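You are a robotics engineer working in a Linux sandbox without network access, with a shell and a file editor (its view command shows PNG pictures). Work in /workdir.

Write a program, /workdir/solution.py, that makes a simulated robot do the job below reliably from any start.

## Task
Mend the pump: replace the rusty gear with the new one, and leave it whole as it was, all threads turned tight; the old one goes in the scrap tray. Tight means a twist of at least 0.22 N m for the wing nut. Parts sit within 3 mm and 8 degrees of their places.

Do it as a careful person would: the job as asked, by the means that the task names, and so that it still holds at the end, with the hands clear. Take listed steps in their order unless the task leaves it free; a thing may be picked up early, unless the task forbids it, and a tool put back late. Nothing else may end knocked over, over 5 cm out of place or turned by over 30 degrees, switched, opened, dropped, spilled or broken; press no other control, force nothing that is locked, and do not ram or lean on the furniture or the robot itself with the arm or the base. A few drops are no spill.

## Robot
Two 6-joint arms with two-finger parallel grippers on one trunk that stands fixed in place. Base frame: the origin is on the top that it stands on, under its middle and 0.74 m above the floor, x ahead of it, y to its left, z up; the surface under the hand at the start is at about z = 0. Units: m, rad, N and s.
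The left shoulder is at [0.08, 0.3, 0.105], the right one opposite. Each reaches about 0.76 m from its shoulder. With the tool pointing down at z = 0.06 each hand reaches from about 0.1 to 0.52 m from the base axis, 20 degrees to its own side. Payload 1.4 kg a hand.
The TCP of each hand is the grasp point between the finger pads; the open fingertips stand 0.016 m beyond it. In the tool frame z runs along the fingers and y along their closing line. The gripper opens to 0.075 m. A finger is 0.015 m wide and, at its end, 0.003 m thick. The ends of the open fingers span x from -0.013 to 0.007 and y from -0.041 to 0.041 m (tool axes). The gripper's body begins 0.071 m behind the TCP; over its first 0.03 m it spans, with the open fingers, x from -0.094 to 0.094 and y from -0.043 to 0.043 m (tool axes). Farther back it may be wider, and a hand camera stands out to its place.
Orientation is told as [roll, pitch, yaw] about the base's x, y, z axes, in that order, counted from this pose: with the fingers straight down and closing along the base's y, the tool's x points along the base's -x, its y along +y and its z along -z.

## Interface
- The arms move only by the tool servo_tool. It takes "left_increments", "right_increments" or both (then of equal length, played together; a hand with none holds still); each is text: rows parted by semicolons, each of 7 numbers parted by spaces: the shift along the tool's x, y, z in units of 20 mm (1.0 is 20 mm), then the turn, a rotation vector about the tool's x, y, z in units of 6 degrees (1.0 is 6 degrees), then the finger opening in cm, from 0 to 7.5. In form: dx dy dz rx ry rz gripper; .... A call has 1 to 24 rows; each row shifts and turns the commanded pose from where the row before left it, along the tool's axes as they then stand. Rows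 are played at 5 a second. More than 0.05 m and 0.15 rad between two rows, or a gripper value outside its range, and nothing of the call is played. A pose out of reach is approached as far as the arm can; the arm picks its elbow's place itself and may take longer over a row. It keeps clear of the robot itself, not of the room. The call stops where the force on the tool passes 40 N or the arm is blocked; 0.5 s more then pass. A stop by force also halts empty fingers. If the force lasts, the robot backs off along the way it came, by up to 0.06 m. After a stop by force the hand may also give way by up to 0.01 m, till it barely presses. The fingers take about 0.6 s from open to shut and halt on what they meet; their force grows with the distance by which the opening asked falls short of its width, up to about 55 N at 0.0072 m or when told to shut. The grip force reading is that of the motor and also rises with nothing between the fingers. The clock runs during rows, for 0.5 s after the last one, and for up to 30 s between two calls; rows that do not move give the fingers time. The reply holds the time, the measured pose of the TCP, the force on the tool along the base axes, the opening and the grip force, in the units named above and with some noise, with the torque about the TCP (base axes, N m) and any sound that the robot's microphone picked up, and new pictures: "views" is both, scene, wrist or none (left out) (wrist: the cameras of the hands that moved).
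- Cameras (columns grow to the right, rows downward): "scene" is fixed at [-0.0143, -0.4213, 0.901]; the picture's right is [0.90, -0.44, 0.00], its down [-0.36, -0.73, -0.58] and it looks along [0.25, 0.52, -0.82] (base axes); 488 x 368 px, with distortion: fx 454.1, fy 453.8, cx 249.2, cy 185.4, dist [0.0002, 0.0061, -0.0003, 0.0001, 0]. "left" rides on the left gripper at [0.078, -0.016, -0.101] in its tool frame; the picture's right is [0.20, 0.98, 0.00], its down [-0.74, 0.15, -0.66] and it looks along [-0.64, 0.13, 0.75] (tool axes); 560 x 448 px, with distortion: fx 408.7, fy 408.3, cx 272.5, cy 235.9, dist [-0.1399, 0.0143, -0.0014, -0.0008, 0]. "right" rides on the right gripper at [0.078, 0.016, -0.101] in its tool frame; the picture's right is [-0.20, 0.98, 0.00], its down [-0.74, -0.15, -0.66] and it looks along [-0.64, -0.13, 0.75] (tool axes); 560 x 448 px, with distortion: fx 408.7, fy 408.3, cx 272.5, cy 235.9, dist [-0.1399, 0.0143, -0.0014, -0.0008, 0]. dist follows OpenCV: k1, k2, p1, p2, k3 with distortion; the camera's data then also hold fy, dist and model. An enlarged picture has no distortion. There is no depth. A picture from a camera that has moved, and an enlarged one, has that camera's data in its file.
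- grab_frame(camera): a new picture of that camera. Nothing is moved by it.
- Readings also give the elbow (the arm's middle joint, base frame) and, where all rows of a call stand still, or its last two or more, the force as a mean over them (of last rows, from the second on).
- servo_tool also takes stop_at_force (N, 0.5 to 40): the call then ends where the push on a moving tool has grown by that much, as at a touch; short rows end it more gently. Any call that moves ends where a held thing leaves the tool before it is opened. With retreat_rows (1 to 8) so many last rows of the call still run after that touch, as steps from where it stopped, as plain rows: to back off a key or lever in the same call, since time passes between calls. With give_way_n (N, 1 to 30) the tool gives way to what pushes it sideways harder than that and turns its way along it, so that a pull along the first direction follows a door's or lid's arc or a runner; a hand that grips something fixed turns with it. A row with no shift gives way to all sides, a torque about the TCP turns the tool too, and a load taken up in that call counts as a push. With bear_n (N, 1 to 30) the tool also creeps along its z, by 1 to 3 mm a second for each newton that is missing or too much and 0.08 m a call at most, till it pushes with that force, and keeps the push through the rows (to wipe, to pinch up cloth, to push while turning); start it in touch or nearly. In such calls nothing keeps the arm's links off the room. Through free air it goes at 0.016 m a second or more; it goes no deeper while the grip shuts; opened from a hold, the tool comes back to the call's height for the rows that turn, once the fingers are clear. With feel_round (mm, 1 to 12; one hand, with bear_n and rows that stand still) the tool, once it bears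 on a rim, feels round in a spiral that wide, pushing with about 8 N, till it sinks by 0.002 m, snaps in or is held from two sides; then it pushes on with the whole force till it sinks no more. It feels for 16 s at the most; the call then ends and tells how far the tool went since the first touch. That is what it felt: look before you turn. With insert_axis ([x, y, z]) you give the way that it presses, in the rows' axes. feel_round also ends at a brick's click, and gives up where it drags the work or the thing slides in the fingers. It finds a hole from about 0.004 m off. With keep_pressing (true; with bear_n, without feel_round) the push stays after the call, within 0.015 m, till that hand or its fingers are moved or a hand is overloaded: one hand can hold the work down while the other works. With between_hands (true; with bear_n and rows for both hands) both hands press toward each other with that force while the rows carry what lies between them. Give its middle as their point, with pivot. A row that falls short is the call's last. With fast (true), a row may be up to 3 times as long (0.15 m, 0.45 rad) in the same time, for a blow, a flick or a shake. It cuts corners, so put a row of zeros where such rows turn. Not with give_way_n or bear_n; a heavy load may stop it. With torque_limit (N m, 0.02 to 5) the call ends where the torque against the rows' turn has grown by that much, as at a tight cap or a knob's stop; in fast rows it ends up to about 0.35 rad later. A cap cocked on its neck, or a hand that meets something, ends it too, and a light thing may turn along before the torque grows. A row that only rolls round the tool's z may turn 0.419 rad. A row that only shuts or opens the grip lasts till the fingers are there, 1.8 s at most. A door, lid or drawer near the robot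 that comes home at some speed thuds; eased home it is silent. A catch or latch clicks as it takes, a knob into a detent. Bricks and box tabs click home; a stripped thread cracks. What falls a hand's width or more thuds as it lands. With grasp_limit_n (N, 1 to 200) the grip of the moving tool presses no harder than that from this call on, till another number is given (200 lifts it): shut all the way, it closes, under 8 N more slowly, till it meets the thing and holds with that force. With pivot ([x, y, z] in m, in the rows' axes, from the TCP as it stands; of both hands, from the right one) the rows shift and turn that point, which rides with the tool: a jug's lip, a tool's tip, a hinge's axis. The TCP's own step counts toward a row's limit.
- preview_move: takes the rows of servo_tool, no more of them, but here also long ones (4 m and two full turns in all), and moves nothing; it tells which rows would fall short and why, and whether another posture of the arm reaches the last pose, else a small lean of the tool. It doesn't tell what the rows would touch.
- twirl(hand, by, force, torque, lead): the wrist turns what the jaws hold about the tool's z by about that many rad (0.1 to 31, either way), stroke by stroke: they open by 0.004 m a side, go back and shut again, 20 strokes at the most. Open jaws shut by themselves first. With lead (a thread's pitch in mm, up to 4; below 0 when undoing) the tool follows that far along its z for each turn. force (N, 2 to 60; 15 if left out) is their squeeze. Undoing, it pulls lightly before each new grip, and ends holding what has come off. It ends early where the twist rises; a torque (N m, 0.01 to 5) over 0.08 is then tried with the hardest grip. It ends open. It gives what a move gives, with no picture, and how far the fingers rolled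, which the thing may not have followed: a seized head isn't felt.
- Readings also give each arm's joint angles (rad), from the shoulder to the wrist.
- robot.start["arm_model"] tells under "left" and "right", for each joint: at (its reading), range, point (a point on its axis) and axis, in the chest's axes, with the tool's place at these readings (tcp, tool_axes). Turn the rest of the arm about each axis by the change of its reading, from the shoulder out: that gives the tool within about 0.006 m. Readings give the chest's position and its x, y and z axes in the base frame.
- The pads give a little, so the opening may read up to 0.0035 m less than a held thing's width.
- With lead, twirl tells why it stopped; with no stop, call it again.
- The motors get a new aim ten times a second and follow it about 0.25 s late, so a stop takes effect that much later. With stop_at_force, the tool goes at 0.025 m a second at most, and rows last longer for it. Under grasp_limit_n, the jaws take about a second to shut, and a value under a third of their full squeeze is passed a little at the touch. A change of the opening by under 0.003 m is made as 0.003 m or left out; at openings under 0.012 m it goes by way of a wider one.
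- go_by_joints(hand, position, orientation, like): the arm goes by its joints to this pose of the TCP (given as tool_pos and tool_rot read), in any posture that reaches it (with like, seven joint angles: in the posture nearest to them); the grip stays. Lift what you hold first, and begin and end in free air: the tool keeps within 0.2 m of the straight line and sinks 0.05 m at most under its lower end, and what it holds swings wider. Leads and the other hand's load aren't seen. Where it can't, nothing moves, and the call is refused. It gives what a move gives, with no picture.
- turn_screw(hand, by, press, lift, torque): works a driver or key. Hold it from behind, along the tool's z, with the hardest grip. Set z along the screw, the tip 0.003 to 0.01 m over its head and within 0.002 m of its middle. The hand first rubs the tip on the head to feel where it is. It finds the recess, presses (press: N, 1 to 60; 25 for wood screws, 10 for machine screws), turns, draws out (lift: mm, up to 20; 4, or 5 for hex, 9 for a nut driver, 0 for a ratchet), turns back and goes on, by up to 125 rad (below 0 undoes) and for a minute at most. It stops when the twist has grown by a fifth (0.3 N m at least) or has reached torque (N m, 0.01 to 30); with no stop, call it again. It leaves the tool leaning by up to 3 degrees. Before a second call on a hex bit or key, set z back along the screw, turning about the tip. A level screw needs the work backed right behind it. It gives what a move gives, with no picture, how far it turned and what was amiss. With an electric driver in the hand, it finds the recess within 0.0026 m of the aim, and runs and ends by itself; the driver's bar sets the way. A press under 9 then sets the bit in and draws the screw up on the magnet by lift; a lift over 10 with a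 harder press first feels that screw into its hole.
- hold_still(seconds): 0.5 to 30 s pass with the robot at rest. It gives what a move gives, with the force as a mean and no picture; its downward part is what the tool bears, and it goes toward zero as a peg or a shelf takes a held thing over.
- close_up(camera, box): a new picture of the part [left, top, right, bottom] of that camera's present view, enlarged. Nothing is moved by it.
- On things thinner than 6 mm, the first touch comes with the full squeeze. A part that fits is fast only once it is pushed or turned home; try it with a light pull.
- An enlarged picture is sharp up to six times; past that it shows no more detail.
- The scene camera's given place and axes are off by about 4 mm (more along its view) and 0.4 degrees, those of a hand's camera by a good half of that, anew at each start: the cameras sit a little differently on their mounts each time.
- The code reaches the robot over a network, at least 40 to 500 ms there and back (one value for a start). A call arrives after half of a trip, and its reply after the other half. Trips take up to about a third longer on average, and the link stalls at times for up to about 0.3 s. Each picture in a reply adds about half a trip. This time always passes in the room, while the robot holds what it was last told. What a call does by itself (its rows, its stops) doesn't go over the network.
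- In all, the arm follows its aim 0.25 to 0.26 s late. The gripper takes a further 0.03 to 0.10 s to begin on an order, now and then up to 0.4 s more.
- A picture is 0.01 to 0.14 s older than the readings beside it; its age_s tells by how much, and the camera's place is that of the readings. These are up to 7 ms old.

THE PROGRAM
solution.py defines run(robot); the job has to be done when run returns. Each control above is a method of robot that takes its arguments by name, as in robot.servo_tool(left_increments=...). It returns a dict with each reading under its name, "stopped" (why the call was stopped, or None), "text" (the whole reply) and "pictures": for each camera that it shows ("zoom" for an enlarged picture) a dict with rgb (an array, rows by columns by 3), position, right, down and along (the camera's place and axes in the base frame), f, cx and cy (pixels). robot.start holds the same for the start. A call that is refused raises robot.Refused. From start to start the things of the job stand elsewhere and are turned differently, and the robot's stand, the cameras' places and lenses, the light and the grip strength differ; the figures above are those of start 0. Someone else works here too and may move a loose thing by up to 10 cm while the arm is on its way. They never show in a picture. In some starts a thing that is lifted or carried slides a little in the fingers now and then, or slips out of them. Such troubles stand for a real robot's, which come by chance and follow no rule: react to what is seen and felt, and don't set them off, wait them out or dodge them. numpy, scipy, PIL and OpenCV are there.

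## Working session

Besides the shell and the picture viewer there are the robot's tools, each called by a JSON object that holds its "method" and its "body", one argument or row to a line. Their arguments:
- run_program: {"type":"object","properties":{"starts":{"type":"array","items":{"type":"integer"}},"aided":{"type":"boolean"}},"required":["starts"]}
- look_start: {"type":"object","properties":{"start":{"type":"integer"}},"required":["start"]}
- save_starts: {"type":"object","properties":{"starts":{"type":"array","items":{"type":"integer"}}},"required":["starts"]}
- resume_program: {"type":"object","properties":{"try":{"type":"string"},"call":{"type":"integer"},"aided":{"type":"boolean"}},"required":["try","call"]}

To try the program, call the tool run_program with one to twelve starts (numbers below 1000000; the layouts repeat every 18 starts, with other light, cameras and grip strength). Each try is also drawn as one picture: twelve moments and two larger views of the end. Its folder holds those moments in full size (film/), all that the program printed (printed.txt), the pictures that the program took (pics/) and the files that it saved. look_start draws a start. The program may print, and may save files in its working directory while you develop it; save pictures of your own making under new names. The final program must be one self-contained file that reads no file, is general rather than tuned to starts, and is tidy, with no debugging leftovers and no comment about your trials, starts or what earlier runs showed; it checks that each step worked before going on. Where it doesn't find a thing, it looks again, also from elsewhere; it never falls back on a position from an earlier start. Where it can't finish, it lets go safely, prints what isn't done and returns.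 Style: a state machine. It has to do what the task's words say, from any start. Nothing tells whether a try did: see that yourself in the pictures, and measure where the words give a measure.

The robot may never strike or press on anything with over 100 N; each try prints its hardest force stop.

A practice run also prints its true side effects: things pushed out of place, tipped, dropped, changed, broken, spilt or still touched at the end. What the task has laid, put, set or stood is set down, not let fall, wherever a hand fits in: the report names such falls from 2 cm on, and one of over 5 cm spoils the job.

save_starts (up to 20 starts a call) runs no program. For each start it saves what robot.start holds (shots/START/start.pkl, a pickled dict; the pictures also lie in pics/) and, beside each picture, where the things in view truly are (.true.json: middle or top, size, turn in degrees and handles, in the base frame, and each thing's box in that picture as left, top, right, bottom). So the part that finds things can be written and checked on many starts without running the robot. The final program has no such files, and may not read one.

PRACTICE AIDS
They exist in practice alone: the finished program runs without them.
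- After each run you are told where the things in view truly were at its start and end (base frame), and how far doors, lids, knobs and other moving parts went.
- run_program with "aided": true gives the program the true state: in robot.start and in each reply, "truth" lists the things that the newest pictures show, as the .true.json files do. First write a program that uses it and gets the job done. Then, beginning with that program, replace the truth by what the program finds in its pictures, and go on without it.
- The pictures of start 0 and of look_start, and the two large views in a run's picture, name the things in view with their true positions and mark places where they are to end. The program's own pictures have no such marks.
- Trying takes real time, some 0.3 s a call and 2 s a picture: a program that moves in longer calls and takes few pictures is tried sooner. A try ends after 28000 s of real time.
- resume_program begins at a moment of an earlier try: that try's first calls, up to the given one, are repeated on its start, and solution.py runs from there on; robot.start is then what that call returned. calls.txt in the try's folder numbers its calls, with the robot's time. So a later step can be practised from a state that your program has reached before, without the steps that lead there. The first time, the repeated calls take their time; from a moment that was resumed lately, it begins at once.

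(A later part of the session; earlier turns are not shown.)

```bash
cd /workdir && wc -l src/*.py && cat src/a_geom.py src/b_fit.py
```

```text
  103 src/a_geom.py
  259 src/b_fit.py
  130 src/c_models.py
   79 src/d_arm.py
  186 src/e_hand.py
  153 src/f_things.py
  227 src/g_bench.py
 1137 total
"""Mend the pump: strip it, swap the rusty gear for the new one, build it up and tighten the wing nuts.

The arms' readings are several millimetres and degrees off, so every step is measured in the hand's
camera: solid models of the pump, the parts and the fingers are fitted to the edges in its pictures.
"""
import copy
import functools
import itertools

import cv2
import numpy as np
from scipy.spatial.transform import Rotation

MM = 0.001
DEG = np.pi / 180
UP = np.array([0.0, 0.0, 1.0])
FINGERS_DOWN = np.diag([-1.0, 1.0, -1.0])


# ---------------------------------------------------------------- geometry

def unit(v):
    v = np.asarray(v, float)
    return v / (np.linalg.norm(v, axis=-1, keepdims=True) + 1e-12)


def norm(v):
    return float(np.linalg.norm(v))


def wrap(angle, period=2 * np.pi):
    return (angle + period / 2) % period - period / 2


def turn(vector):
    """Rotation matrix of a rotation vector."""
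    return cv2.Rodrigues(np.asarray(vector, float))[0]


def turn_vector(R):
    return Rotation.from_matrix(R).as_rotvec()


def about_z(angle):
    return turn(UP * angle)


def swing(a, b):
    """The smallest rotation that takes direction a to direction b."""
    axis = np.cross(a, b)
    return turn(unit(axis) * np.arctan2(norm(axis), np.dot(a, b)))


def frame(position=(0, 0, 0), R=np.eye(3)):
    T = np.eye(4)
    T[:3, :3], T[:3, 3] = R, position
    return T


def flat(x, y, z=0.0, yaw=0.0):
    return frame((x, y, z), about_z(yaw))


def inv(T):
    return frame(-T[:3, :3].T @ T[:3, 3], T[:3, :3].T)


def apply(T, points):
    return np.asarray(points, float) @ T[:3, :3].T + T[:3, 3]


def shifted(T, shift):
    return frame(T[:3, 3] + shift, T[:3, :3])


def nudged(T, step, pivot):
    """T turned by step[3:] about the pivot and shifted by step[:3], all in the outer frame."""
    R = turn(step[3:])
    return frame(R @ (T[:3, 3] - pivot) + pivot + step[:3], R @ T[:3, :3])


def gap(A, B):
    """Shift and rotation vector that lead from pose A to pose B."""
    return np.r_[B[:3, 3] - A[:3, 3], turn_vector(B[:3, :3] @ A[:3, :3].T)]


def blend(A, B, share):
    return nudged(A, gap(A, B) * share, A[:3, 3])


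def yaw_of(T):
    return float(np.arctan2(T[1, 0], T[0, 0]))


def tilt_of(T):
    return float(np.arccos(np.clip(T[2, 2], -1, 1)))




def heading(tool):
    """Which way a hand faces: the turn of its closing line about the vertical."""
    return float(np.arctan2(-tool[0, 1], tool[1, 1]))
# ---------------------------------------------------------------- pictures and model fitting

class View:
    """One picture with its camera. pose is the camera's place as believed; hidden marks the robot's pixels."""

    def __init__(self, picture):
        self.rgb = np.ascontiguousarray(picture['rgb'])
        self.height, self.width = self.rgb.shape[:2]
        self.f = np.array([picture['f'], picture.get('fy', picture['f'])], float)
        self.centre = np.array([picture['cx'], picture['cy']], float) - 0.5
        self.dist = np.array(picture.get('dist', np.zeros(5)), float)
        u, _, v = np.linalg.svd(np.array([picture[k] for k in ('right', 'down', 'along')], float).T)
        self.pose = frame(picture['position'], u @ v)
        self.hidden = np.zeros((self.height, self.width), bool)
        self.smoothed = {}

    def pixels(self, points):
        """Pixels of points that are given in the camera's own frame."""
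        depth = np.maximum(points[..., 2], 1e-3)
        x, y = np.clip(points[..., 0] / depth, -1.3, 1.3), np.clip(points[..., 1] / depth, -1.3, 1.3)
        k1, k2, p1, p2, k3 = self.dist
        r = x * x + y * y
        bent = np.stack([x * k + 2 * p1 * x * y + p2 * (r + 2 * x * x),
                         y * k + p1 * (r + 2 * y * y) + 2 * p2 * x * y], -1)
        return bent * self.f + self.centre

    def project(self, points):
        return self.pixels(apply(inv(self.pose), points))

    def on_level(self, pixels, z):
        """Where the rays through these pixels meet the level plane at height z."""
        K = np.array([[self.f[0], 0, self.centre[0]], [0, self.f[1], self.centre[1]], [0, 0, 1]])
        xy = cv2.undistortPoints(np.asarray(pixels, float).reshape(-1, 1, 2), K, self.dist)[:, 0]
        rays = np.c_[xy, np.ones(len(xy))] @ self.pose[:3, :3].T
        return self.pose[:3, 3] + rays * ((z - self.pose[2, 3]) / np.minimum(rays[:, 2], -1e-3))[:, None]

    def shows(self, pixels, margin=2):
        u, v = np.moveaxis(np.round(pixels).astype(int), -1, 0)
        inside = (u >= margin) & (v >= margin) & (u < self.width - margin) & (v < self.height - margin)
        return inside & ~self.hidden[np.clip(v, 0, self.height - 1), np.clip(u, 0, self.width - 1)]

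    def sample(self, pixels, blur):
        if blur not in self.smoothed:
            self.smoothed[blur] = cv2.GaussianBlur(tone(self.rgb), (0, 0), blur)
        rows = np.asarray(pixels, np.float32).reshape(-1, pixels.shape[-2], 2)
        values = cv2.remap(self.smoothed[blur], rows, None, cv2.INTER_LINEAR, borderMode=cv2.BORDER_REPLICATE)
        return values.reshape(pixels.shape[:-1] + (3,))


def tone(rgb):
    """Brightness and two colour differences, on a log scale so that lighting and colour casts only add."""
    mix = np.array([[0.33, 0.9, 0.4], [0.34, -0.9, 0.4], [0.33, 0.0, -0.8]], np.float32)
    return np.log(np.asarray(rgb, np.float32) + 25) @ mix


class Prism:
    """A convex outline drawn out from z0 to z1 (or tapered to an upper one), with its end and side colours."""

    def __init__(self, outline, z0, z1, top, side=None, upper=None, place=np.eye(4), weight=1.0, spacing=1.6 * MM):
        self.low, self.high = (apply(place, np.c_[corners, np.full(len(corners), z)])
                               for corners, z in ((outline, z0), (outline if upper is None else upper, z1)))
        sides, axis = np.roll(self.low, -1, 0) - self.low, place[:3, 2]
        self.normals = np.vstack([unit(np.cross(sides, self.high - self.low)), axis, -axis])
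        self.offsets = (self.normals * np.vstack([self.low, self.high[0], self.low[0]])).sum(1)
        self.middle = (self.low.mean(0) + self.high.mean(0)) / 2
        self.radius = np.linalg.norm(np.vstack([self.low, self.high]) - self.middle, axis=1).max()
        self.tones = tone([top, top if side is None else side])
        self.weight, self.spacing = weight, spacing
        ends = np.r_[0, np.cumsum(np.linalg.norm(sides, axis=1))]
        count = max(int(ends[-1] / spacing), 8)
        steps = np.interp((np.arange(count) + 0.5) * ends[-1] / count, ends, np.arange(len(ends)))
        self.rim_side, share = steps.astype(int), (steps % 1)[:, None]
        self.rims = [ring[self.rim_side] * (1 - share) + np.roll(ring, -1, 0)[self.rim_side] * share
                     for ring in (self.high, self.low)]
        self.rim_ways = unit(sides)[self.rim_side]

    def moved(self, T):
        other = copy.copy(self)
        other.low, other.high, other.middle = apply(T, self.low), apply(T, self.high), apply(T, self.middle)
        other.rims, other.rim_ways = [apply(T, rim) for rim in self.rims], self.rim_ways @ T[:3, :3].T
        other.normals = self.normals @ T[:3, :3].T
        other.offsets = self.offsets + other.normals @ T[:3, 3]
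        return other

    def clearance(self, points):
        """About how far each point lies outside; below 0 within."""
        return (points @ self.normals.T - self.offsets).max(-1)

    def edges(self, eye):
        """Points and directions of the edges that can show from the eye."""
        facing = self.normals @ eye > self.offsets
        points, ways = [], []
        for rim, end_faces in zip(self.rims, facing[-2:]):
            keep = facing[self.rim_side] | end_faces
            points.append(rim[keep])
            ways.append(self.rim_ways[keep])
        for i in np.flatnonzero(facing[:-2] != np.roll(facing[:-2], 1)):
            way = self.high[i] - self.low[i]
            count = int(norm(way) / self.spacing)
            points.append(self.low[i] + np.outer((np.arange(count) + 0.5) / max(count, 1), way))
            ways.append(np.tile(unit(way), (count, 1)))
        return np.vstack(points), np.vstack(ways)

    def hit(self, eye, rays):
        """Distance along each unit ray to the prism (inf where it misses) and whether a side is hit."""
        distance, on_side = np.full(len(rays), np.inf), np.zeros(len(rays), int)
        to_middle = self.middle - eye
        near = np.flatnonzero((rays @ to_middle) ** 2 > to_middle @ to_middle - self.radius ** 2)
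        if len(near):
            slope = rays[near] @ self.normals.T
            t = (self.offsets - self.normals @ eye) / np.where(np.abs(slope) < 1e-12, 1e-12, slope)
            entries = np.where(slope < 0, t, -np.inf)
            enter, leave = entries.max(1), np.where(slope >= 0, t, np.inf).min(1)
            distance[near] = np.where((enter < leave) & (enter > 0), enter, np.inf)
            on_side[near] = entries.argmax(1) < len(self.normals) - 2
        return distance, on_side


def cast(view, bodies, rays):
    """For rays in the camera's frame: the distance, tone, and the number of the face that each one meets."""
    distance, face = np.full(len(rays), np.inf), np.full(len(rays), -2)
    tones = np.tile(tone(TABLE), (len(rays), 1))
    number = 0
    for model, pose in bodies:
        camera = inv(pose) @ view.pose
        local = rays @ camera[:3, :3].T
        for prism in model:
            t, on_side = prism.hit(camera[:3, 3], local)
            nearer = t < distance
            distance[nearer], face[nearer] = t[nearer], 2 * number + on_side[nearer]
            tones[nearer] = prism.tones[on_side[nearer]]
            number += 1
    return distance, tones, face


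class Outline:
    """The visible edges of a model in a view, each with the change of tone that is expected across it."""

    def __init__(self, view, model, pose, others=(), most=700, clip=True):
        self.view = view
        to_camera = inv(view.pose) @ pose
        eye = inv(to_camera)[:3, 3]
        found = [prism.edges(eye) for prism in model]
        owner = np.concatenate([np.full(len(p), i) for i, (p, _) in enumerate(found)])
        points, ways = (np.vstack(x) for x in zip(*found))
        weight = np.array([prism.weight for prism in model])[owner]
        seen = apply(to_camera, points)
        keep = np.flatnonzero((weight > 0) & (seen[:, 2] > 0.02) & (view.shows(view.pixels(seen)) | (not clip)))
        if len(keep) > 2 * most:
            keep = keep[np.linspace(0, len(keep) - 1, 2 * most).astype(int)]
        owner, points, ways, weight, seen = owner[keep], points[keep], ways[keep], weight[keep], seen[keep]
        rays = unit(seen)
        across = unit(np.cross(rays, ways @ to_camera[:3, :3].T)) * 1.2 / view.f[0]
        sides = unit(np.vstack([rays - across, rays + across]))
        distance, tones, face = (np.stack(np.split(x, 2)) for x in cast(view, [(model, pose), *others], sides))
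        depth = np.linalg.norm(seen, axis=1)
        slack = 1.5 * MM + 4 * depth / view.f[0]
        keep = ((face[0] != face[1]) & (distance.min(0) > depth - slack)
                & ((face // 2 == owner) & (distance < depth + 3 * slack)).any(0))
        change = tones[1] - tones[0]
        strength = np.linalg.norm(change, axis=1)
        keep = np.flatnonzero(keep & (strength > 0.1))
        if len(keep) > most:
            keep = keep[np.linspace(0, len(keep) - 1, most).astype(int)]
        self.points, self.change, self.owner = points[keep], unit(change[keep]), owner[keep]
        self.weight = weight[keep] * np.clip(strength[keep] / 0.5, 0.4, 1)
        self.normals = unit(view.pixels(rays[keep] + across[keep]) - view.pixels(rays[keep]))

    def __len__(self):
        return len(self.points)

    def at(self, pose):
        return self.view.project(apply(pose, self.points))

    def response(self, pixels, blur):
        """How well the picture shows the expected edge at pixels (edges x tries x 2): -1 to 1."""
        step = self.normals[:, None] * max(blur, 1.0) * 1.2
        seen = self.view.sample(pixels + step, blur) - self.view.sample(pixels - step, blur)
        like = (seen * self.change[:, None]).sum(-1)
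        return like / (np.linalg.norm(seen, axis=-1) + 0.2) * self.view.shows(pixels), like

    def scores(self, poses, blur):
        """Mean edge response for each of these poses, all near the one that the outline was made for."""
        if not len(self):
            return np.zeros(len(poses))
        moves = inv(self.view.pose) @ np.asarray(poses)
        seen = np.einsum('kij,nj->nki', moves[:, :3, :3], self.points) + moves[:, :3, 3]
        return self.weight @ self.response(self.view.pixels(seen), blur)[0] / self.weight.sum()

    def matches(self, pose, reach):
        """For each edge the offset along its normal to the best edge in the picture, and a weight."""
        offsets = np.linspace(-reach, reach, 2 * min(int(2 * reach), 14) + 1)
        pixels = self.at(pose)[:, None] + offsets[None, :, None] * self.normals[:, None]
        quality, like = self.response(pixels, 0.8 if reach < 8 else 1.6)
        merit = np.maximum(quality, 0) * np.sqrt(np.maximum(like, 0))
        best = (merit * np.exp(-0.5 * (offsets / reach) ** 2)).argmax(1)
        rows, inner = np.arange(len(best)), np.clip(best, 1, len(offsets) - 2)
        a, b, c = like[rows, inner - 1], like[rows, inner], like[rows, inner + 1]
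        fine = np.clip((a - c) / np.minimum(2 * (a - 2 * b + c), -1e-6), -1, 1)
        weight = np.clip(quality[rows, best] * 2 - 0.2, 0, 1) * (best == inner) * self.weight
        return offsets[inner] + fine * (offsets[1] - offsets[0]), weight


class Fit:
    """A fitted pose with its mean edge response, its number of edge points and its covariance."""

    def __init__(self, pose, score, edges, information):
        self.pose, self.score, self.edges, self.doubt = pose, score, edges, np.linalg.inv(information)


def spread(shift, angle, axes=np.eye(3)):
    """A covariance of shift and turn from their standard errors (mm and degrees) along these axes."""
    scaled = np.kron(np.eye(2), axes) * np.r_[np.ones(3) * shift * MM, np.ones(3) * angle * DEG]
    return scaled @ scaled.T


def refine(view, model, pose, doubt, pivot=(0, 0, 0), others=(), reaches=(10, 6, 4, 2.5), prior=None):
    """Pull a model onto the picture's edges. doubt: the prior's covariance of shift and turn (base axes)."""
    prior = pose if prior is None else prior
    stiffness = np.linalg.inv(doubt)
    information, outline = stiffness, None
    for reach in reaches:
        outline = Outline(view, model, pose, others)
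        if len(outline) < 8:
            return Fit(pose, 0.0, len(outline), stiffness)
        offsets, trust = outline.matches(pose, reach)
        targets = outline.at(pose) + offsets[:, None] * outline.normals
        for _ in range(4):
            centre, here = apply(pose, pivot), outline.at(pose)
            miss = ((targets - here) * outline.normals).sum(1)
            slopes = np.stack([((outline.at(nudged(pose, step, centre)) - here) * outline.normals).sum(1)
                               for step in np.eye(6) * 1e-5], 1) / 1e-5
            weight = trust / (1 + (miss / (0.3 * reach)) ** 2) ** 2 / max(0.35 * reach, 2.0) ** 2
            information = slopes.T @ (slopes * weight[:, None]) + stiffness
            back = np.r_[apply(prior, pivot) - centre, gap(pose, prior)[3:]]
            pose = nudged(pose, np.linalg.solve(information, slopes.T @ (weight * miss) + stiffness @ back), centre)
    return Fit(pose, float(outline.scores([pose], 0.8)[0]), len(outline), information)


def slide(view, model, pose, span, others=(), pivot=(0, 0, 0), axes=None):
    """The best place for a model within span of its pose, sought across the line of sight or along two axes."""
    centre = apply(pose, pivot)
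    sight = centre - view.pose[:3, 3]
    if axes is None:
        first = unit(np.cross(view.pose[:3, 1], sight))
        axes = np.array([first, unit(np.cross(sight, first))])
    pixel = norm(sight) / view.f[0]
    step = max(span / 9, 1.5 * pixel)
    ticks = np.arange(-int(span / step), int(span / step) + 1) * step
    shifts = np.stack(np.meshgrid(ticks, ticks), -1).reshape(-1, 2) @ axes
    poses = np.tile(pose, (len(shifts), 1, 1))
    poses[:, :3, 3] += shifts
    blur = float(np.clip(np.round(0.7 * step / pixel), 1, 5))
    scores = Outline(view, model, pose, others, most=260, clip=False).scores(poses, blur)
    best = int(np.argmax(scores))
    return poses[best], float(scores[best])
```

```bash
cd /workdir && cat src/c_models.py src/d_arm.py
```

```text
# ---------------------------------------------------------------- the things, in millimetres

TABLE, RED, BRASS, DULL_BRASS = (111, 140, 121), (150, 45, 25), (185, 145, 45), (125, 95, 30)
ALLOY, DULL_ALLOY, BLACK, IRON = (180, 180, 188), (105, 115, 112), (25, 25, 32), (62, 62, 66)
STEEL, BRIGHT, YELLOW, ORANGE = (195, 197, 203), (230, 230, 235), (205, 170, 30), (230, 170, 75)
RUST, GREY, MIRRORED, HOLE = (120, 65, 20), (162, 160, 167), (72, 97, 82), (35, 40, 38)


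def disc(x, y, radius, sides=24):
    angles = np.arange(sides) * 2 * np.pi / sides
    return (np.c_[np.cos(angles), np.sin(angles)] * radius * 1.004 + (x, y)) * MM


def slab(length, width, radius):
    angles = np.linspace(0, np.pi / 2, 6)
    return np.vstack([np.c_[np.cos(angles + k * np.pi / 2), np.sin(angles + k * np.pi / 2)] * radius
                      + np.multiply(signs, (length / 2 - radius, width / 2 - radius))
                      for k, signs in enumerate([(1, 1), (-1, 1), (-1, -1), (1, -1)])]) * MM


def solid(outline, z0, z1, *colours, **options):
    return Prism(outline, z0 * MM, z1 * MM, *colours, **options)


def box(x0, x1, y0, y1):
    (x0, x1), (y0, y1) = sorted((x0, x1)), sorted((y0, y1))
    return np.array([(x1, y1), (x0, y1), (x0, y0), (x1, y0)]) * MM


# A finger's cross-sections from its tip back: tool z, x from and to, inner and outer face.
FINGER = [(14.6, -5.1, 6.3, 0.1, 2.8), (-9.5, -25.8, 6.3, 0.4, 7.1), (-56.7, -59, 6.8, 3.7, 25.4), (-72, -60, 10, 3.7, 25.4)]


def finger_model(opening):
    model = []
    for side in (-1, 1):
        rings = [(z, box(x0, x1, side * (opening / MM / 2 + y0), side * (opening / MM / 2 + y1)))
                 for z, x0, x1, y0, y1 in FINGER]
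        for (z1, upper), (z0, lower), weight, spacing in zip(rings, rings[1:], (1, 1, 0), (0.5, 1.5, 9)):
            model.append(solid(lower, z0, z1, (40, 42, 42), upper=upper, weight=weight, spacing=spacing * MM))
    return model


def hide(view, model, pose, margin):
    """Mark the pixels that a model covers, and a margin round them, as hidden."""
    mask = np.zeros(view.hidden.shape, np.uint8)
    for prism in model:
        corners = apply(inv(view.pose) @ pose, np.vstack([prism.low, prism.high]))
        if corners[:, 2].min() > 0.01:
            cv2.fillConvexPoly(mask, cv2.convexHull(np.round(view.pixels(corners)).astype(np.int32)), 1)
    view.hidden |= cv2.dilate(mask, cv2.getStructuringElement(cv2.MORPH_ELLIPSE, (2 * margin + 1,) * 2)) > 0


STUDS, DRIVE, IDLER = (-62, 62), -15, 15
STUD_TOP, PITCH, TOOTH = 103 * MM, 1.25 * MM, 36 * DEG
CASE = slab(150, 55.8, 10.5)


def mark(x, radius, z, colour=HOLE):
    """A hole, drawn as a dark spot on the face that it is in."""
    return solid(disc(x, 0, radius, 20), z, z + 0.1, colour, spacing=1.1 * MM)


def body_model():
    """What stays of the pump when it is stripped; x runs along it, from the drive gear to the idler."""
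    model = [solid(slab(198.7, 88.3, 3), 0, 9.2, IRON, BLACK), solid(CASE, 9.2, 55, RED, weight=0.7),
             solid(disc(DRIVE, 0, 5.9, 16), 55, 99, (35, 36, 50), BLACK, weight=0.6)]
    model += [mark(x, 18.7, 55, (50, 12, 10)) for x in (DRIVE, IDLER)]
    for side, x in zip((-1, 1), STUDS):
        port = frame((0, 0, 25.5 * MM), turn((-side * np.pi / 2, 0, 0)))
        model += [solid(disc(0, 0, 9.9, 6), 28, 35, BRASS, place=port, weight=0.4),
                  solid(disc(0, 0, 7.9, 12), 35, 45.4, YELLOW, place=port),
                  solid(disc(x, 0, 4, 12), 55, 101.8, (120, 110, 110), weight=0),
                  solid(disc(x, 0, 2.95, 12), 101.8, STUD_TOP / MM, BRIGHT, spacing=0.8 * MM)]
        model += [solid(disc(88.1 * side, y, 4.8, 12), 9.2, 15, STEEL) for y in (-32, 32)]
    return model


def gear_model(*colours):
    fine = dict(spacing=1.2 * MM)
    tooth = np.array([(10.5, -2), (14, -2.35), (17.6, -0.8), (17.6, 0.8), (14, 2.35), (10.5, 2)]) * MM
    return [solid(disc(0, 0, 11.2, 20), 20, 37.8, *colours, **fine), solid(disc(0, 0, 5.9, 16), 0, 63.3, *colours, **fine),
            solid(disc(0, 0, 5.9, 16), 63.3, 65, *colours, upper=disc(0, 0, 4.7, 16), **fine),
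            *(solid(tooth, 20, 37.8, *colours, place=flat(0, 0, 0, k * TOOTH), **fine) for k in range(10))]


def plate_model():
    return [solid(CASE, 0, 8, ORANGE, DULL_BRASS), *(mark(x, 5.1, 8) for x in STUDS), *(mark(x, 6.6, 8) for x in (DRIVE, IDLER))]


def cover_model():
    return [solid(CASE, 0, 22, ALLOY, DULL_ALLOY), solid(disc(IDLER, 0, 11.5), 22, 27, ALLOY, weight=0),
            solid(disc(DRIVE, 0, 11.9), 22, 26.4, BLACK, weight=1.5), *(mark(x, 4.5, 22) for x in STUDS)]


def washer_model():
    return [solid(disc(0, 0, 10.85), 0, 8, (40, 42, 56), (20, 22, 28), spacing=0.8 * MM)]


def nut_model():
    wing = np.array([(7.3, 0.5), (18.9, 14), (17.8, 20.2), (11.8, 19.9), (6, 8.4)]) * MM
    return [solid(disc(0, 0, 8, 16), 0, 9.6, BRASS, DULL_BRASS, spacing=MM), mark(0, 4.4, 9.6, (50, 40, 15)),
            *(solid(wing, -1.9, 1.9, (150, 118, 35), place=frame(R=about_z(yaw) @ turn((np.pi / 2, 0, 0))), spacing=MM)
              for yaw in (0, np.pi))]


def tray_model():
    walls = [box(side * 71, side * 75, -54, 54) for side in (-1, 1)] + [box(-74, 74, side * 51, side * 55) for side in (-1, 1)]
    return [solid(box(-72, 72, -52, 52), 0, 4, YELLOW, weight=0), *(solid(wall, 0, 35, YELLOW, spacing=2.5 * MM) for wall in walls)]


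def shell(model, spacing):
    """Points all over a model, about that far apart or as far as those of its own edges."""
    points = []
    for prism in model:
        step = max(spacing, prism.spacing)
        high, low = (np.vstack([rim[::round(step / prism.spacing)], corners[::-(-len(corners) // 8)]])
                     for rim, corners in zip(prism.rims, (prism.high, prism.low)))
        points += [np.linspace(low, high, int(norm(high[0] - low[0]) / step / 1.5) + 2),
                   np.linspace(high, high.mean(0), 4)[1:, ::2], np.linspace(low, low.mean(0), 4)[1:, ::2]]
    return np.vstack([group.reshape(-1, 3) for group in points])


@functools.lru_cache(maxsize=None)
def hand_shell(opening):
    """Points on what of a hand may touch something: fingers, body, camera and wrist."""
    fingers = finger_model(opening)
    return np.vstack([shell(fingers[::3], 4 * MM), shell(fingers[1::3] + fingers[2::3], 8 * MM),
                      shell([solid(box(-94, 94, -62, 62), -105, -71, BLACK)], 10 * MM),
                      shell([solid(box(55, 105, -45, 45), -130, -85, BLACK), solid(box(-75, 75, -45, 45), -200, -105, BLACK)], 20 * MM)])


# ---------------------------------------------------------------- the arms

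class Chain:
    """Kinematics of one arm (a swivel, three parallel hinges, a side hinge and a roll) from its description."""

    def __init__(self, start, hand):
        model, chest = start['arm_model'][hand], np.array(start['chest position'])
        self.joints = [i for i, axis in enumerate(model['axis']) if norm(axis) > 0.5]
        self.rest, self.limits = np.array(model['at'])[self.joints], np.array(model['range'])[self.joints]
        self.points, self.axes = np.array(model['point'])[self.joints] + chest, unit(model['axis'])[self.joints]
        u, _, v = np.linalg.svd(np.array(model['tool_axes']).T)
        self.tool = frame(model['tcp'] + chest, u @ v)
        askew = np.arcsin(self.axes[5] @ self.axes[3]) * np.sign(np.cross(self.axes[5], self.axes[4]) @ self.axes[3])
        square = nudged(np.eye(4), np.r_[0, 0, 0, self.axes[4] * askew], self.points[4])
        self.axes[5], self.points[5] = square[:3, :3] @ self.axes[5], apply(square, self.points[5])
        self.tool, self.rest[4] = square @ self.tool, self.rest[4] + askew
        self.base = self.points[0] * (1, 1, 0)
        self.wrist = self.points[5] + self.axes[5] * ((self.points[4] - self.points[5]) @ self.axes[5])
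        side = self.axes[4] * np.sign(self.axes[4, 0])
        self.wrist_axes = np.array([side, self.axes[1], np.cross(side, self.axes[1])]).T

    def forward(self, q):
        """The tool's pose, its Jacobian and the joints' places."""
        R, t, axes, points = np.eye(3), np.zeros(3), [], []
        for axis, point, angle in zip(self.axes, self.points, q - self.rest):
            axes.append(R @ axis)
            points.append(R @ point + t)
            step = turn(axis * angle)
            t, R = t + R @ (point - step @ point), R @ step
        pose, axes, points = frame(t, R) @ self.tool, np.array(axes), np.array(points)
        return pose, np.vstack([np.cross(axes, pose[:3, 3] - points).T, axes.T]), points

    def bearing(self, point):
        return float(np.arctan2(point[1] - self.base[1], point[0] - self.base[0]))

    def in_plane(self, point):
        return complex(norm((point - self.base)[:2]), point[2])

    def solve(self, pose):
        """Joint angles for a pose, elbow up and whatever the limits; None if it is too far away."""
        move = pose @ inv(self.tool)
        wrist = apply(move, self.wrist)
        swivel = self.bearing(wrist) - self.bearing(self.wrist)
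        R = self.wrist_axes.T @ about_z(-swivel) @ move[:3, :3] @ self.wrist_axes
        pitch, side, roll = np.arctan2(R[0, 2], R[2, 2]), np.arcsin(np.clip(-R[1, 2], -1, 1)), np.arctan2(R[1, 0], R[1, 1])
        shoulder, elbow, hinge = (self.in_plane(point) for point in self.points[1:4])
        upper, fore = elbow - shoulder, hinge - elbow
        span = self.in_plane(wrist) - (self.in_plane(self.wrist) - hinge) * np.exp(-1j * pitch) - shoulder
        cosine = (abs(upper) ** 2 + abs(span) ** 2 - abs(fore) ** 2) / (2 * abs(upper) * abs(span))
        if abs(cosine) > 0.995:
            return None
        lifted = abs(upper) * np.exp(1j * (np.angle(span) + np.arccos(cosine)))
        first, second = np.angle(upper / lifted), np.angle(fore / (span - lifted))
        signs = np.sign([self.axes[0, 2], 1, 1, 1, self.axes[4, 0], self.axes[5, 2]])
        return self.rest + signs * (swivel, first, second - first, pitch - second, side, roll)

    def slack(self, q):
        """How far the tightest joint is from its end, in rad; below 0 if out of reach."""
        return -1.0 if q is None else float(np.minimum(q - self.limits[:, 0], self.limits[:, 1] - q).min())

    def room(self, pose):
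        return self.slack(self.solve(pose))


def tool_pose(position, yaw, lean=0.0):
    """Fingers down and turned by yaw; lean tips them away from the hand's camera."""
    return frame(position, about_z(yaw) @ turn((0, -lean, 0)) @ FINGERS_DOWN)


def measure_mount(picture, tool, opening):
    """Where a hand's camera truly sits in the tool frame, from the fingers' outline in its picture."""
    view, fingers = View(picture), finger_model(opening)
    view.pose = inv(tool) @ view.pose
    view.hidden[int(0.83 * view.height):] = True
    start, _ = slide(view, fingers, np.eye(4), 9 * MM)
    fit = refine(view, fingers, start, spread(3, 0.2), reaches=(14, 8, 4, 2.5, 2.5), prior=np.eye(4))
    return inv(fit.pose) @ view.pose, fit.score
```

```bash
cd /workdir && cat src/e_hand.py src/f_things.py
```

```text
WIDE = 75 * MM


class Hand:
    """An arm with its gripper and camera. It takes and gives true poses, and learns what its readings are off by.

    errors holds six joint offsets, a shift of the base, a shift of the tool, and what is left at this posture.
    """
    LOCAL = spread(0.9, 0.3)

    def __init__(self, robot, side):
        self.robot, self.side = robot, side
        self.chain = Chain(robot.start, side)
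        self.errors, self.read = np.zeros(18), None
        self.note(robot.start)
        self.aim, self.trim, self.opening = self.read, np.zeros(6), min(self.width, WIDE)
        self.mount, self.mount_score = measure_mount(robot.start['pictures'][side], self.read, self.width)
        roots = np.diag(np.r_[np.multiply((1, 0.9, 0.7, 2.2, 1.7, 3), DEG), np.multiply((8, 8, 3, 1.3, 1, 1), MM), np.zeros(6)])
        roots[6:9, :6] = -self.slopes()[:3, :6] @ roots[:6, :6]
        self.doubt = roots @ roots.T
        self.doubt[12:, 12:] = self.LOCAL
        self.errors[8:10] = -2 * MM, -1.9 * MM

    def note(self, reply):
        def value(name):
            return np.array(reply[self.side + '_' + name])
        before = self.read
        self.read = frame(value('tool_pos'), Rotation.from_euler('xyz', value('tool_rot')).as_matrix() @ FINGERS_DOWN)
        self.angles = self.chain.solve(self.read)
        if self.angles is None:
            self.angles = value('joint angles')[self.chain.joints]
        self.width, self.force, self.torque = float(value('width')), value('force'), value('ft_torque')
        self.stopped, self.picture = reply.get('stopped'), reply.get('pictures', {}).get(self.side)
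        if before is not None:
            way = gap(before, self.read)
            kept = 0.9 * np.exp(-norm(way[:3]) / 0.15 - norm(way[3:]) / 1.5)
            self.errors[12:] *= kept
            self.doubt[12:] *= kept
            self.doubt[:, 12:] *= kept
            self.doubt[12:, 12:] += (1 - kept ** 2) * self.LOCAL

    def pose_at(self, angles):
        T = self.chain.forward(angles + self.errors[:6])[0]
        T = shifted(T, self.errors[6:9] + T[:3, :3] @ self.errors[9:12])
        return nudged(T, self.errors[12:], T[:3, 3])

    @property
    def pose(self):
        return self.pose_at(self.angles)

    @property
    def aimed(self):
        """The joint angles that the arm was last sent to."""
        angles = self.chain.solve(nudged(self.aim, -self.trim, self.aim[:3, 3]))
        return self.angles if angles is None else angles

    @property
    def goal(self):
        return self.pose_at(self.aimed)

    def angles_for(self, pose):
        T = nudged(pose, -self.errors[12:], pose[:3, 3])
        angles = self.chain.solve(shifted(T, -self.errors[6:9] - T[:3, :3] @ self.errors[9:12]))
        return None if angles is None else angles - self.errors[:6]

    def room(self, *poses):
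        """How far the joints stay from their ends at all these poses; below 0 if one is out of reach."""
        return min(self.chain.slack(self.angles_for(pose)) for pose in poses)

    def within_reach(self, pose):
        """Joint angles for this pose or else for one that leans outward and is drawn in as little as will do."""
        outward = unit((pose[:3, 3] - self.chain.base) * (1, 1, 0))
        for step in range(40):
            change = np.r_[-outward * max(step - 8, 0) * 12 * MM, np.cross(outward, UP) * min(step, 11) * 2.5 * DEG]
            angles = self.angles_for(nudged(pose, change, pose[:3, 3]))
            if self.chain.slack(angles) > 0.04:
                return angles
        return None

    def raised(self, angles, height):
        """The posture above this one with the tool at that height, unless it is higher already."""
        pose = self.pose_at(angles)
        higher = self.within_reach(shifted(pose, UP * (height - pose[2, 3]))) if height > pose[2, 3] + 4 * MM else None
        return angles if higher is None else higher

    def slopes(self):
        """How the true pose changes with the errors."""
        T, jacobian, _ = self.chain.forward(self.angles + self.errors[:6])
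        return np.hstack([jacobian, np.eye(6)[:, :3], np.vstack([T[:3, :3], np.zeros((3, 3))]), np.eye(6)])

    def view(self):
        if self.picture is None:
            self.picture = self.robot.grab_frame(camera=self.side)['pictures'][self.side]
        return self.view_of(self.picture, self.pose, self.width)

    def view_of(self, picture, pose, width):
        view = View(picture)
        view.pose = pose @ self.mount
        view.hidden[int(0.83 * view.height):] = True
        hide(view, finger_model(width), pose, 4)
        return view

    def sight(self, model, pose, others=()):
        """Correct the errors by a look at something whose pose is known; tells whether it was seen."""
        view, slopes, here = self.view(), self.slopes(), self.pose
        doubt = slopes @ self.doubt @ slopes.T
        middle = np.mean([prism.middle for prism in model], 0)
        span = 3 * np.sqrt(np.trace(doubt[:3, :3]) + np.trace(doubt[3:, 3:]) * norm(apply(pose, middle) - here[:3, 3]) ** 2)
        start, _ = slide(view, model, pose, span + 3 * MM, others, middle)
        fit = refine(view, model, start, doubt, apply(inv(pose), here[:3, 3]), others, (12, 8, 5, 3, 2.5), pose)
        if fit.score < 0.38 or fit.edges < 60:
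            return False
        gain = self.doubt @ slopes.T @ np.linalg.inv(doubt)
        self.errors += gain @ gap(here, pose @ inv(fit.pose) @ here)
        self.doubt += gain @ (fit.doubt - doubt) @ gain.T
        return True

    def play(self, steps, look=False, **options):
        """Play steps of (joint angles, opening); None keeps either as it is. Tells why it stopped, if it did."""
        for first in range(0, len(steps), 24):
            aims, rows = [self.aim], []
            for angles, opening in steps[first:first + 24]:
                aim = aims[-1] if angles is None else self.chain.forward(angles)[0]
                aims.append(aim if angles is None else nudged(aim, self.trim, aim[:3, 3]))
                self.opening = self.opening if opening is None else float(np.clip(opening, 0, WIDE))
                move = inv(aims[-2]) @ aims[-1]
                rows.append(np.r_[move[:3, 3] / 0.02, turn_vector(move[:3, :3]) / (6 * DEG), self.opening * 100])
            options[self.side + '_increments'] = ';'.join(' '.join('%.5f' % value for value in row) for row in rows)
            if look and first + 24 >= len(steps):
                options['views'] = 'wrist'
            reply = self.robot.servo_tool(**options)
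            self.note(reply)
            self.aim = aims[-1]
            if "on the row's line" in reply['text'] or 'bear_n' in options:
                way = unit(aims[-1][:3, 3] - aims[0][:3, 3]) if self.stopped else self.read[:3, 2]
                self.aim = min(aims, key=lambda aim: norm(gap(aim, self.read) * (1, 1, 1, 0.1, 0.1, 0.1)))
                self.aim = shifted(self.aim, way * (way @ (self.read - self.aim)[:3, 3]))
            if (self.stopped and "on the row's line" not in reply['text']) or 'out of reach' in reply['text']:
                self.aim, self.trim = self.read, np.zeros(6)
            if self.stopped:
                break
        return self.stopped

    def steps(self, poses, opening=None):
        """Steps through these poses, each brought within the joints' ranges."""
        steps = []
        for pose in poses:
            angles = self.angles_for(pose)
            if angles is not None:
                steps.append((np.clip(angles, self.chain.limits[:, 0] + 0.004, self.chain.limits[:, 1] - 0.004), opening))
        return steps

    def line(self, start, end, stride=25 * MM, angle=0.1):
        way = gap(start, end)
        count = int(np.ceil(max(norm(way[:3]) / stride, norm(way[3:]) / angle, 1)))
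        return [blend(start, end, (i + 1) / count) for i in range(count)]

    def sweep(self, start, end):
        """Joint angles for rows that go evenly from one posture to another."""
        count = 1
        while True:
            way = np.linspace(start, end, count + 1)
            poses = [self.chain.forward(angles)[0] for angles in way]
            moves = np.array([gap(a, b) for a, b in zip(poses, poses[1:])])
            excess = max(np.linalg.norm(moves[:, :3], axis=1).max() / 0.032, np.linalg.norm(moves[:, 3:], axis=1).max() / 0.12)
            if excess <= 1:
                return list(way[1:])
            count = int(count * excess) + 1

    def move(self, pose, opening=None, stride=25 * MM, **options):
        return self.play(self.steps(self.line(self.goal, pose, stride), opening), **options)

    def settle(self, pose, within=0.8 * MM, tries=3):
        """In free air: go to a pose close by, and aim off for what the soft joints leave undone."""
        for _ in range(tries):
            miss = gap(self.pose, pose)
            if norm(miss[:3]) < within and norm(miss[3:]) < within / 0.08:
                break
            goal = self.goal
            self.trim = self.trim + gap(self.pose, goal)
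            self.play(self.steps(self.line(goal, pose)))

    def grip(self, opening, rows=2, **options):
        return self.play([(None, opening)] * rows, **options)


# ---------------------------------------------------------------- finding things

CELL = 2.5 * MM
GRID = np.stack(np.meshgrid(np.arange(-0.2, 0.75, CELL), np.arange(-0.7, 0.7, CELL), [0.0], indexing='ij'), -1)[:, :, 0]
SEEN = 0.34


def cells(points):
    index = np.round((np.asarray(points)[..., :2] - GRID[0, 0, :2]) / CELL).astype(int)
    return np.clip(index[..., 0], 0, GRID.shape[0] - 1), np.clip(index[..., 1], 0, GRID.shape[1] - 1)


def grown(grid, margin):
    size = 2 * max(round(margin / CELL), 1) + 1
    return cv2.dilate(grid.astype(np.float32), cv2.getStructuringElement(cv2.MORPH_ELLIPSE, (size, size)))


def depth_in(mask):
    """How far each cell lies within a mask."""
    return cv2.distanceTransform(mask.astype(np.uint8), cv2.DIST_L2, 5) * CELL


def is_table(tones):
    green, warm = np.moveaxis(tones[..., 1:] - tone(TABLE)[1:], -1, 0)
    return (green < 0.075) & (green > -0.2) & (np.abs(warm) < 0.13) & (green - warm < 0.085) & (tones[..., 0] > 3.9)


def unfold(view, z, others):
    """The picture laid out on the level at height z, without its colour cast, and which cells it shows there."""
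    view = copy.copy(view)
    view.hidden = view.hidden.copy()
    for model, pose in others:
        hide(view, model, pose, 2)
    points = apply(inv(view.pose), GRID + UP * z)
    pixels = view.pixels(points)
    seen = view.shows(pixels) & (points[..., 2] > 0.6 * np.linalg.norm(points, axis=-1))
    tones = view.sample(pixels, 0.8)
    sample = view.smoothed[0.8][::4, ::4].reshape(-1, 3)
    table = sample[(np.abs(sample[:, 1] - sample[:, 2] + 0.2) < 0.11) & (np.abs(sample[:, 2]) < 0.2) & (sample[:, 0] > 4.4)]
    return tones - (np.median(table, 0) - tone(TABLE) if len(table) > 200 else 0), seen


class Thing:
    """Something to be found in pictures. Its pose is None while it is not known where it is.

    looks: its colour from above, the size and height of that patch in mm, and the turn after which it looks alike.
    rests: the ways in which it can lie, each with such a turn and the model for it.
    """

    def __init__(self, name, model, looks, other_rests=()):
        colour, size, level, self.period = looks
        self.name, self.colour, self.size, self.level = name, tone(colour), size * MM, level * MM
        self.rests = [(np.eye(4), self.period, model), *other_rests]
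        self.shell = shell(model, 5 * MM)
        self.middle = (self.shell.min(0) + self.shell.max(0)) / 2
        self.pose = self.last_pose = None

    def model_at(self, pose):
        return min(self.rests, key=lambda rest: abs(rest[0][2, 2] - pose[2, 2]))[2]

    def shown_by(self, fit):
        return fit.score > SEEN and fit.edges >= 25 + self.size / MM * 0.85

    def spot(self, view, pose, others, span, turns=(0.0,), doubt=spread((6, 6, 1.5), (0.8, 0.8, 8))):
        """Fit it within span of this pose, and turned about the vertical by about one of the turns."""
        model, centre = self.model_at(pose), apply(pose, self.middle)
        tries = [slide(view, model, nudged(pose, np.r_[0, 0, 0, UP * angle], centre), span, others, self.middle, np.eye(3)[:2])
                 for angle in turns]
        fits = [refine(view, model, start, doubt, self.middle, others, (8, 5, 3, 2.5))
                for start, _ in sorted(tries, key=lambda found: -found[1])[:2]]
        return max(fits, key=lambda fit: fit.score + self.shown_by(fit))

    def leads(self, views, others, likely, most):
        """Views and places where its colour shows in a patch of its size, the most telling first."""
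        leads, tolerance = [], np.abs(self.colour) * (0, 0.3, 0.3) + (0.7, 0.2, 0.2)
        for view in views:
            tones, seen = unfold(view, self.level, others)
            like = np.exp(-(((tones - self.colour) / tolerance) ** 2).sum(-1)) * seen * ~is_table(tones)
            like = cv2.resize(like.astype(np.float32), None, fx=0.5, fy=0.5, interpolation=cv2.INTER_AREA)
            near, wide = (cv2.GaussianBlur(like, (0, 0), share * self.size / CELL) for share in (0.15, 0.4))
            patches = cv2.resize(near - 2 * wide, seen.shape[::-1]) * likely
            for _ in range(most):
                peak = np.unravel_index(np.argmax(patches), patches.shape)
                leads.append((patches[peak], view, GRID[peak]))
                patches[np.linalg.norm(GRID - GRID[peak], axis=-1) < 0.8 * self.size] = 0
        return [(view, place) for strength, view, place in sorted(leads, key=lambda lead: -lead[0])[:most] if strength > 0.01]

    def seek(self, views, others, likely=1.0, most=8, **options):
        """Its pose on the table as these views show it, or None."""
        fits = []
        for view, place in self.leads(views, others, likely, most):
            for rest, period, _ in self.rests:
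                pose = shifted(rest, (place - apply(rest, self.middle)) * (1, 1, 0))
                turns = np.arange(0, max(period, DEG) - 1e-6, 12 * DEG)
                fits.append(self.spot(view, pose, others, 0.3 * self.size + 8 * MM, turns, **options))
            fits = sorted(filter(self.shown_by, fits), key=lambda fit: -fit.score)
            if fits and fits[0].score > 0.48:
                break
        return fits[0].pose if fits else None


class Hold:
    """A way to grip a part, in mm: its thickness between the pads, the opening to get at it, the height on the
    part at which the pads touch, and how far the fingertips go beyond that."""

    def __init__(self, thickness, opening, height, depth=3.6):
        self.thickness, self.opening, self.height = thickness * MM, opening * MM, height * MM
        self.touch = np.array([0, 0, FINGER[0][0] - depth]) * MM
        self.shut = self.thickness - 7 * MM

    def grip(self, spin, lean):
        """The tool's pose in the part's frame."""
        height = self.height + 6 * MM * abs(np.sin(lean)) * (abs(lean) < 30 * DEG)
        return tool_pose((0, 0, height), spin, lean) @ frame(-self.touch)

    def squared(self, grip):
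        """A grip as it is once the pads have centred the part and lie flat on it."""
        touch, closing = apply(grip, self.touch), unit(grip[:3, 1] * (1, 1, 0))
        return nudged(grip, np.r_[-closing * (touch @ closing), turn_vector(swing(grip[:3, 1], closing))], touch)


class Part(Thing):
    """A part of the pump. Its place is 'pump', 'table', 'tray' or 'hand'.

    seat, in mm: x and z of its foot on the pump, and the height from which it goes on. holds: the first is for the
    upright part, the others for the lying one. sag: how far its weight pulls the arm down, in mm.
    """

    def __init__(self, name, model, looks, seat, holds, other_rests=(), sag=0):
        super().__init__(name, model, looks, other_rests)
        x, z, self.clear = np.multiply(seat, MM)
        self.seat, self.holds, self.sag = flat(x, 0, z), holds, sag * MM
        self.round = self.period < 1
        self.place = 'pump'

    @property
    def lying(self):
        return tilt_of(self.pose) > 30 * DEG

    def grips(self):
        """Holds and grips that come from above and close along a level line, each with its kind."""
        if self.lying:
            holds, spins = self.holds[1:], np.arctan2(self.pose[2, 1], self.pose[2, 0]) / DEG + np.array([0, 180])
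            leans = [sign * lean for lean in (50, 55, 60, 70, 80, 90) for sign in (-1, 1)]
        else:
            holds, spins = self.holds[:1], range(0, 360, 15 if self.round else 180)
            leans = (0, 3, 6, 9, 12, 16, 20, 25, -5, -10)
        for hold, spin, lean in itertools.product(holds, spins, leans):
            grip = hold.grip(spin * DEG, lean * DEG)
            if (self.pose @ grip)[2, 2] < -0.5:
                yield (hold, lean, self.round or spin), hold, grip
```

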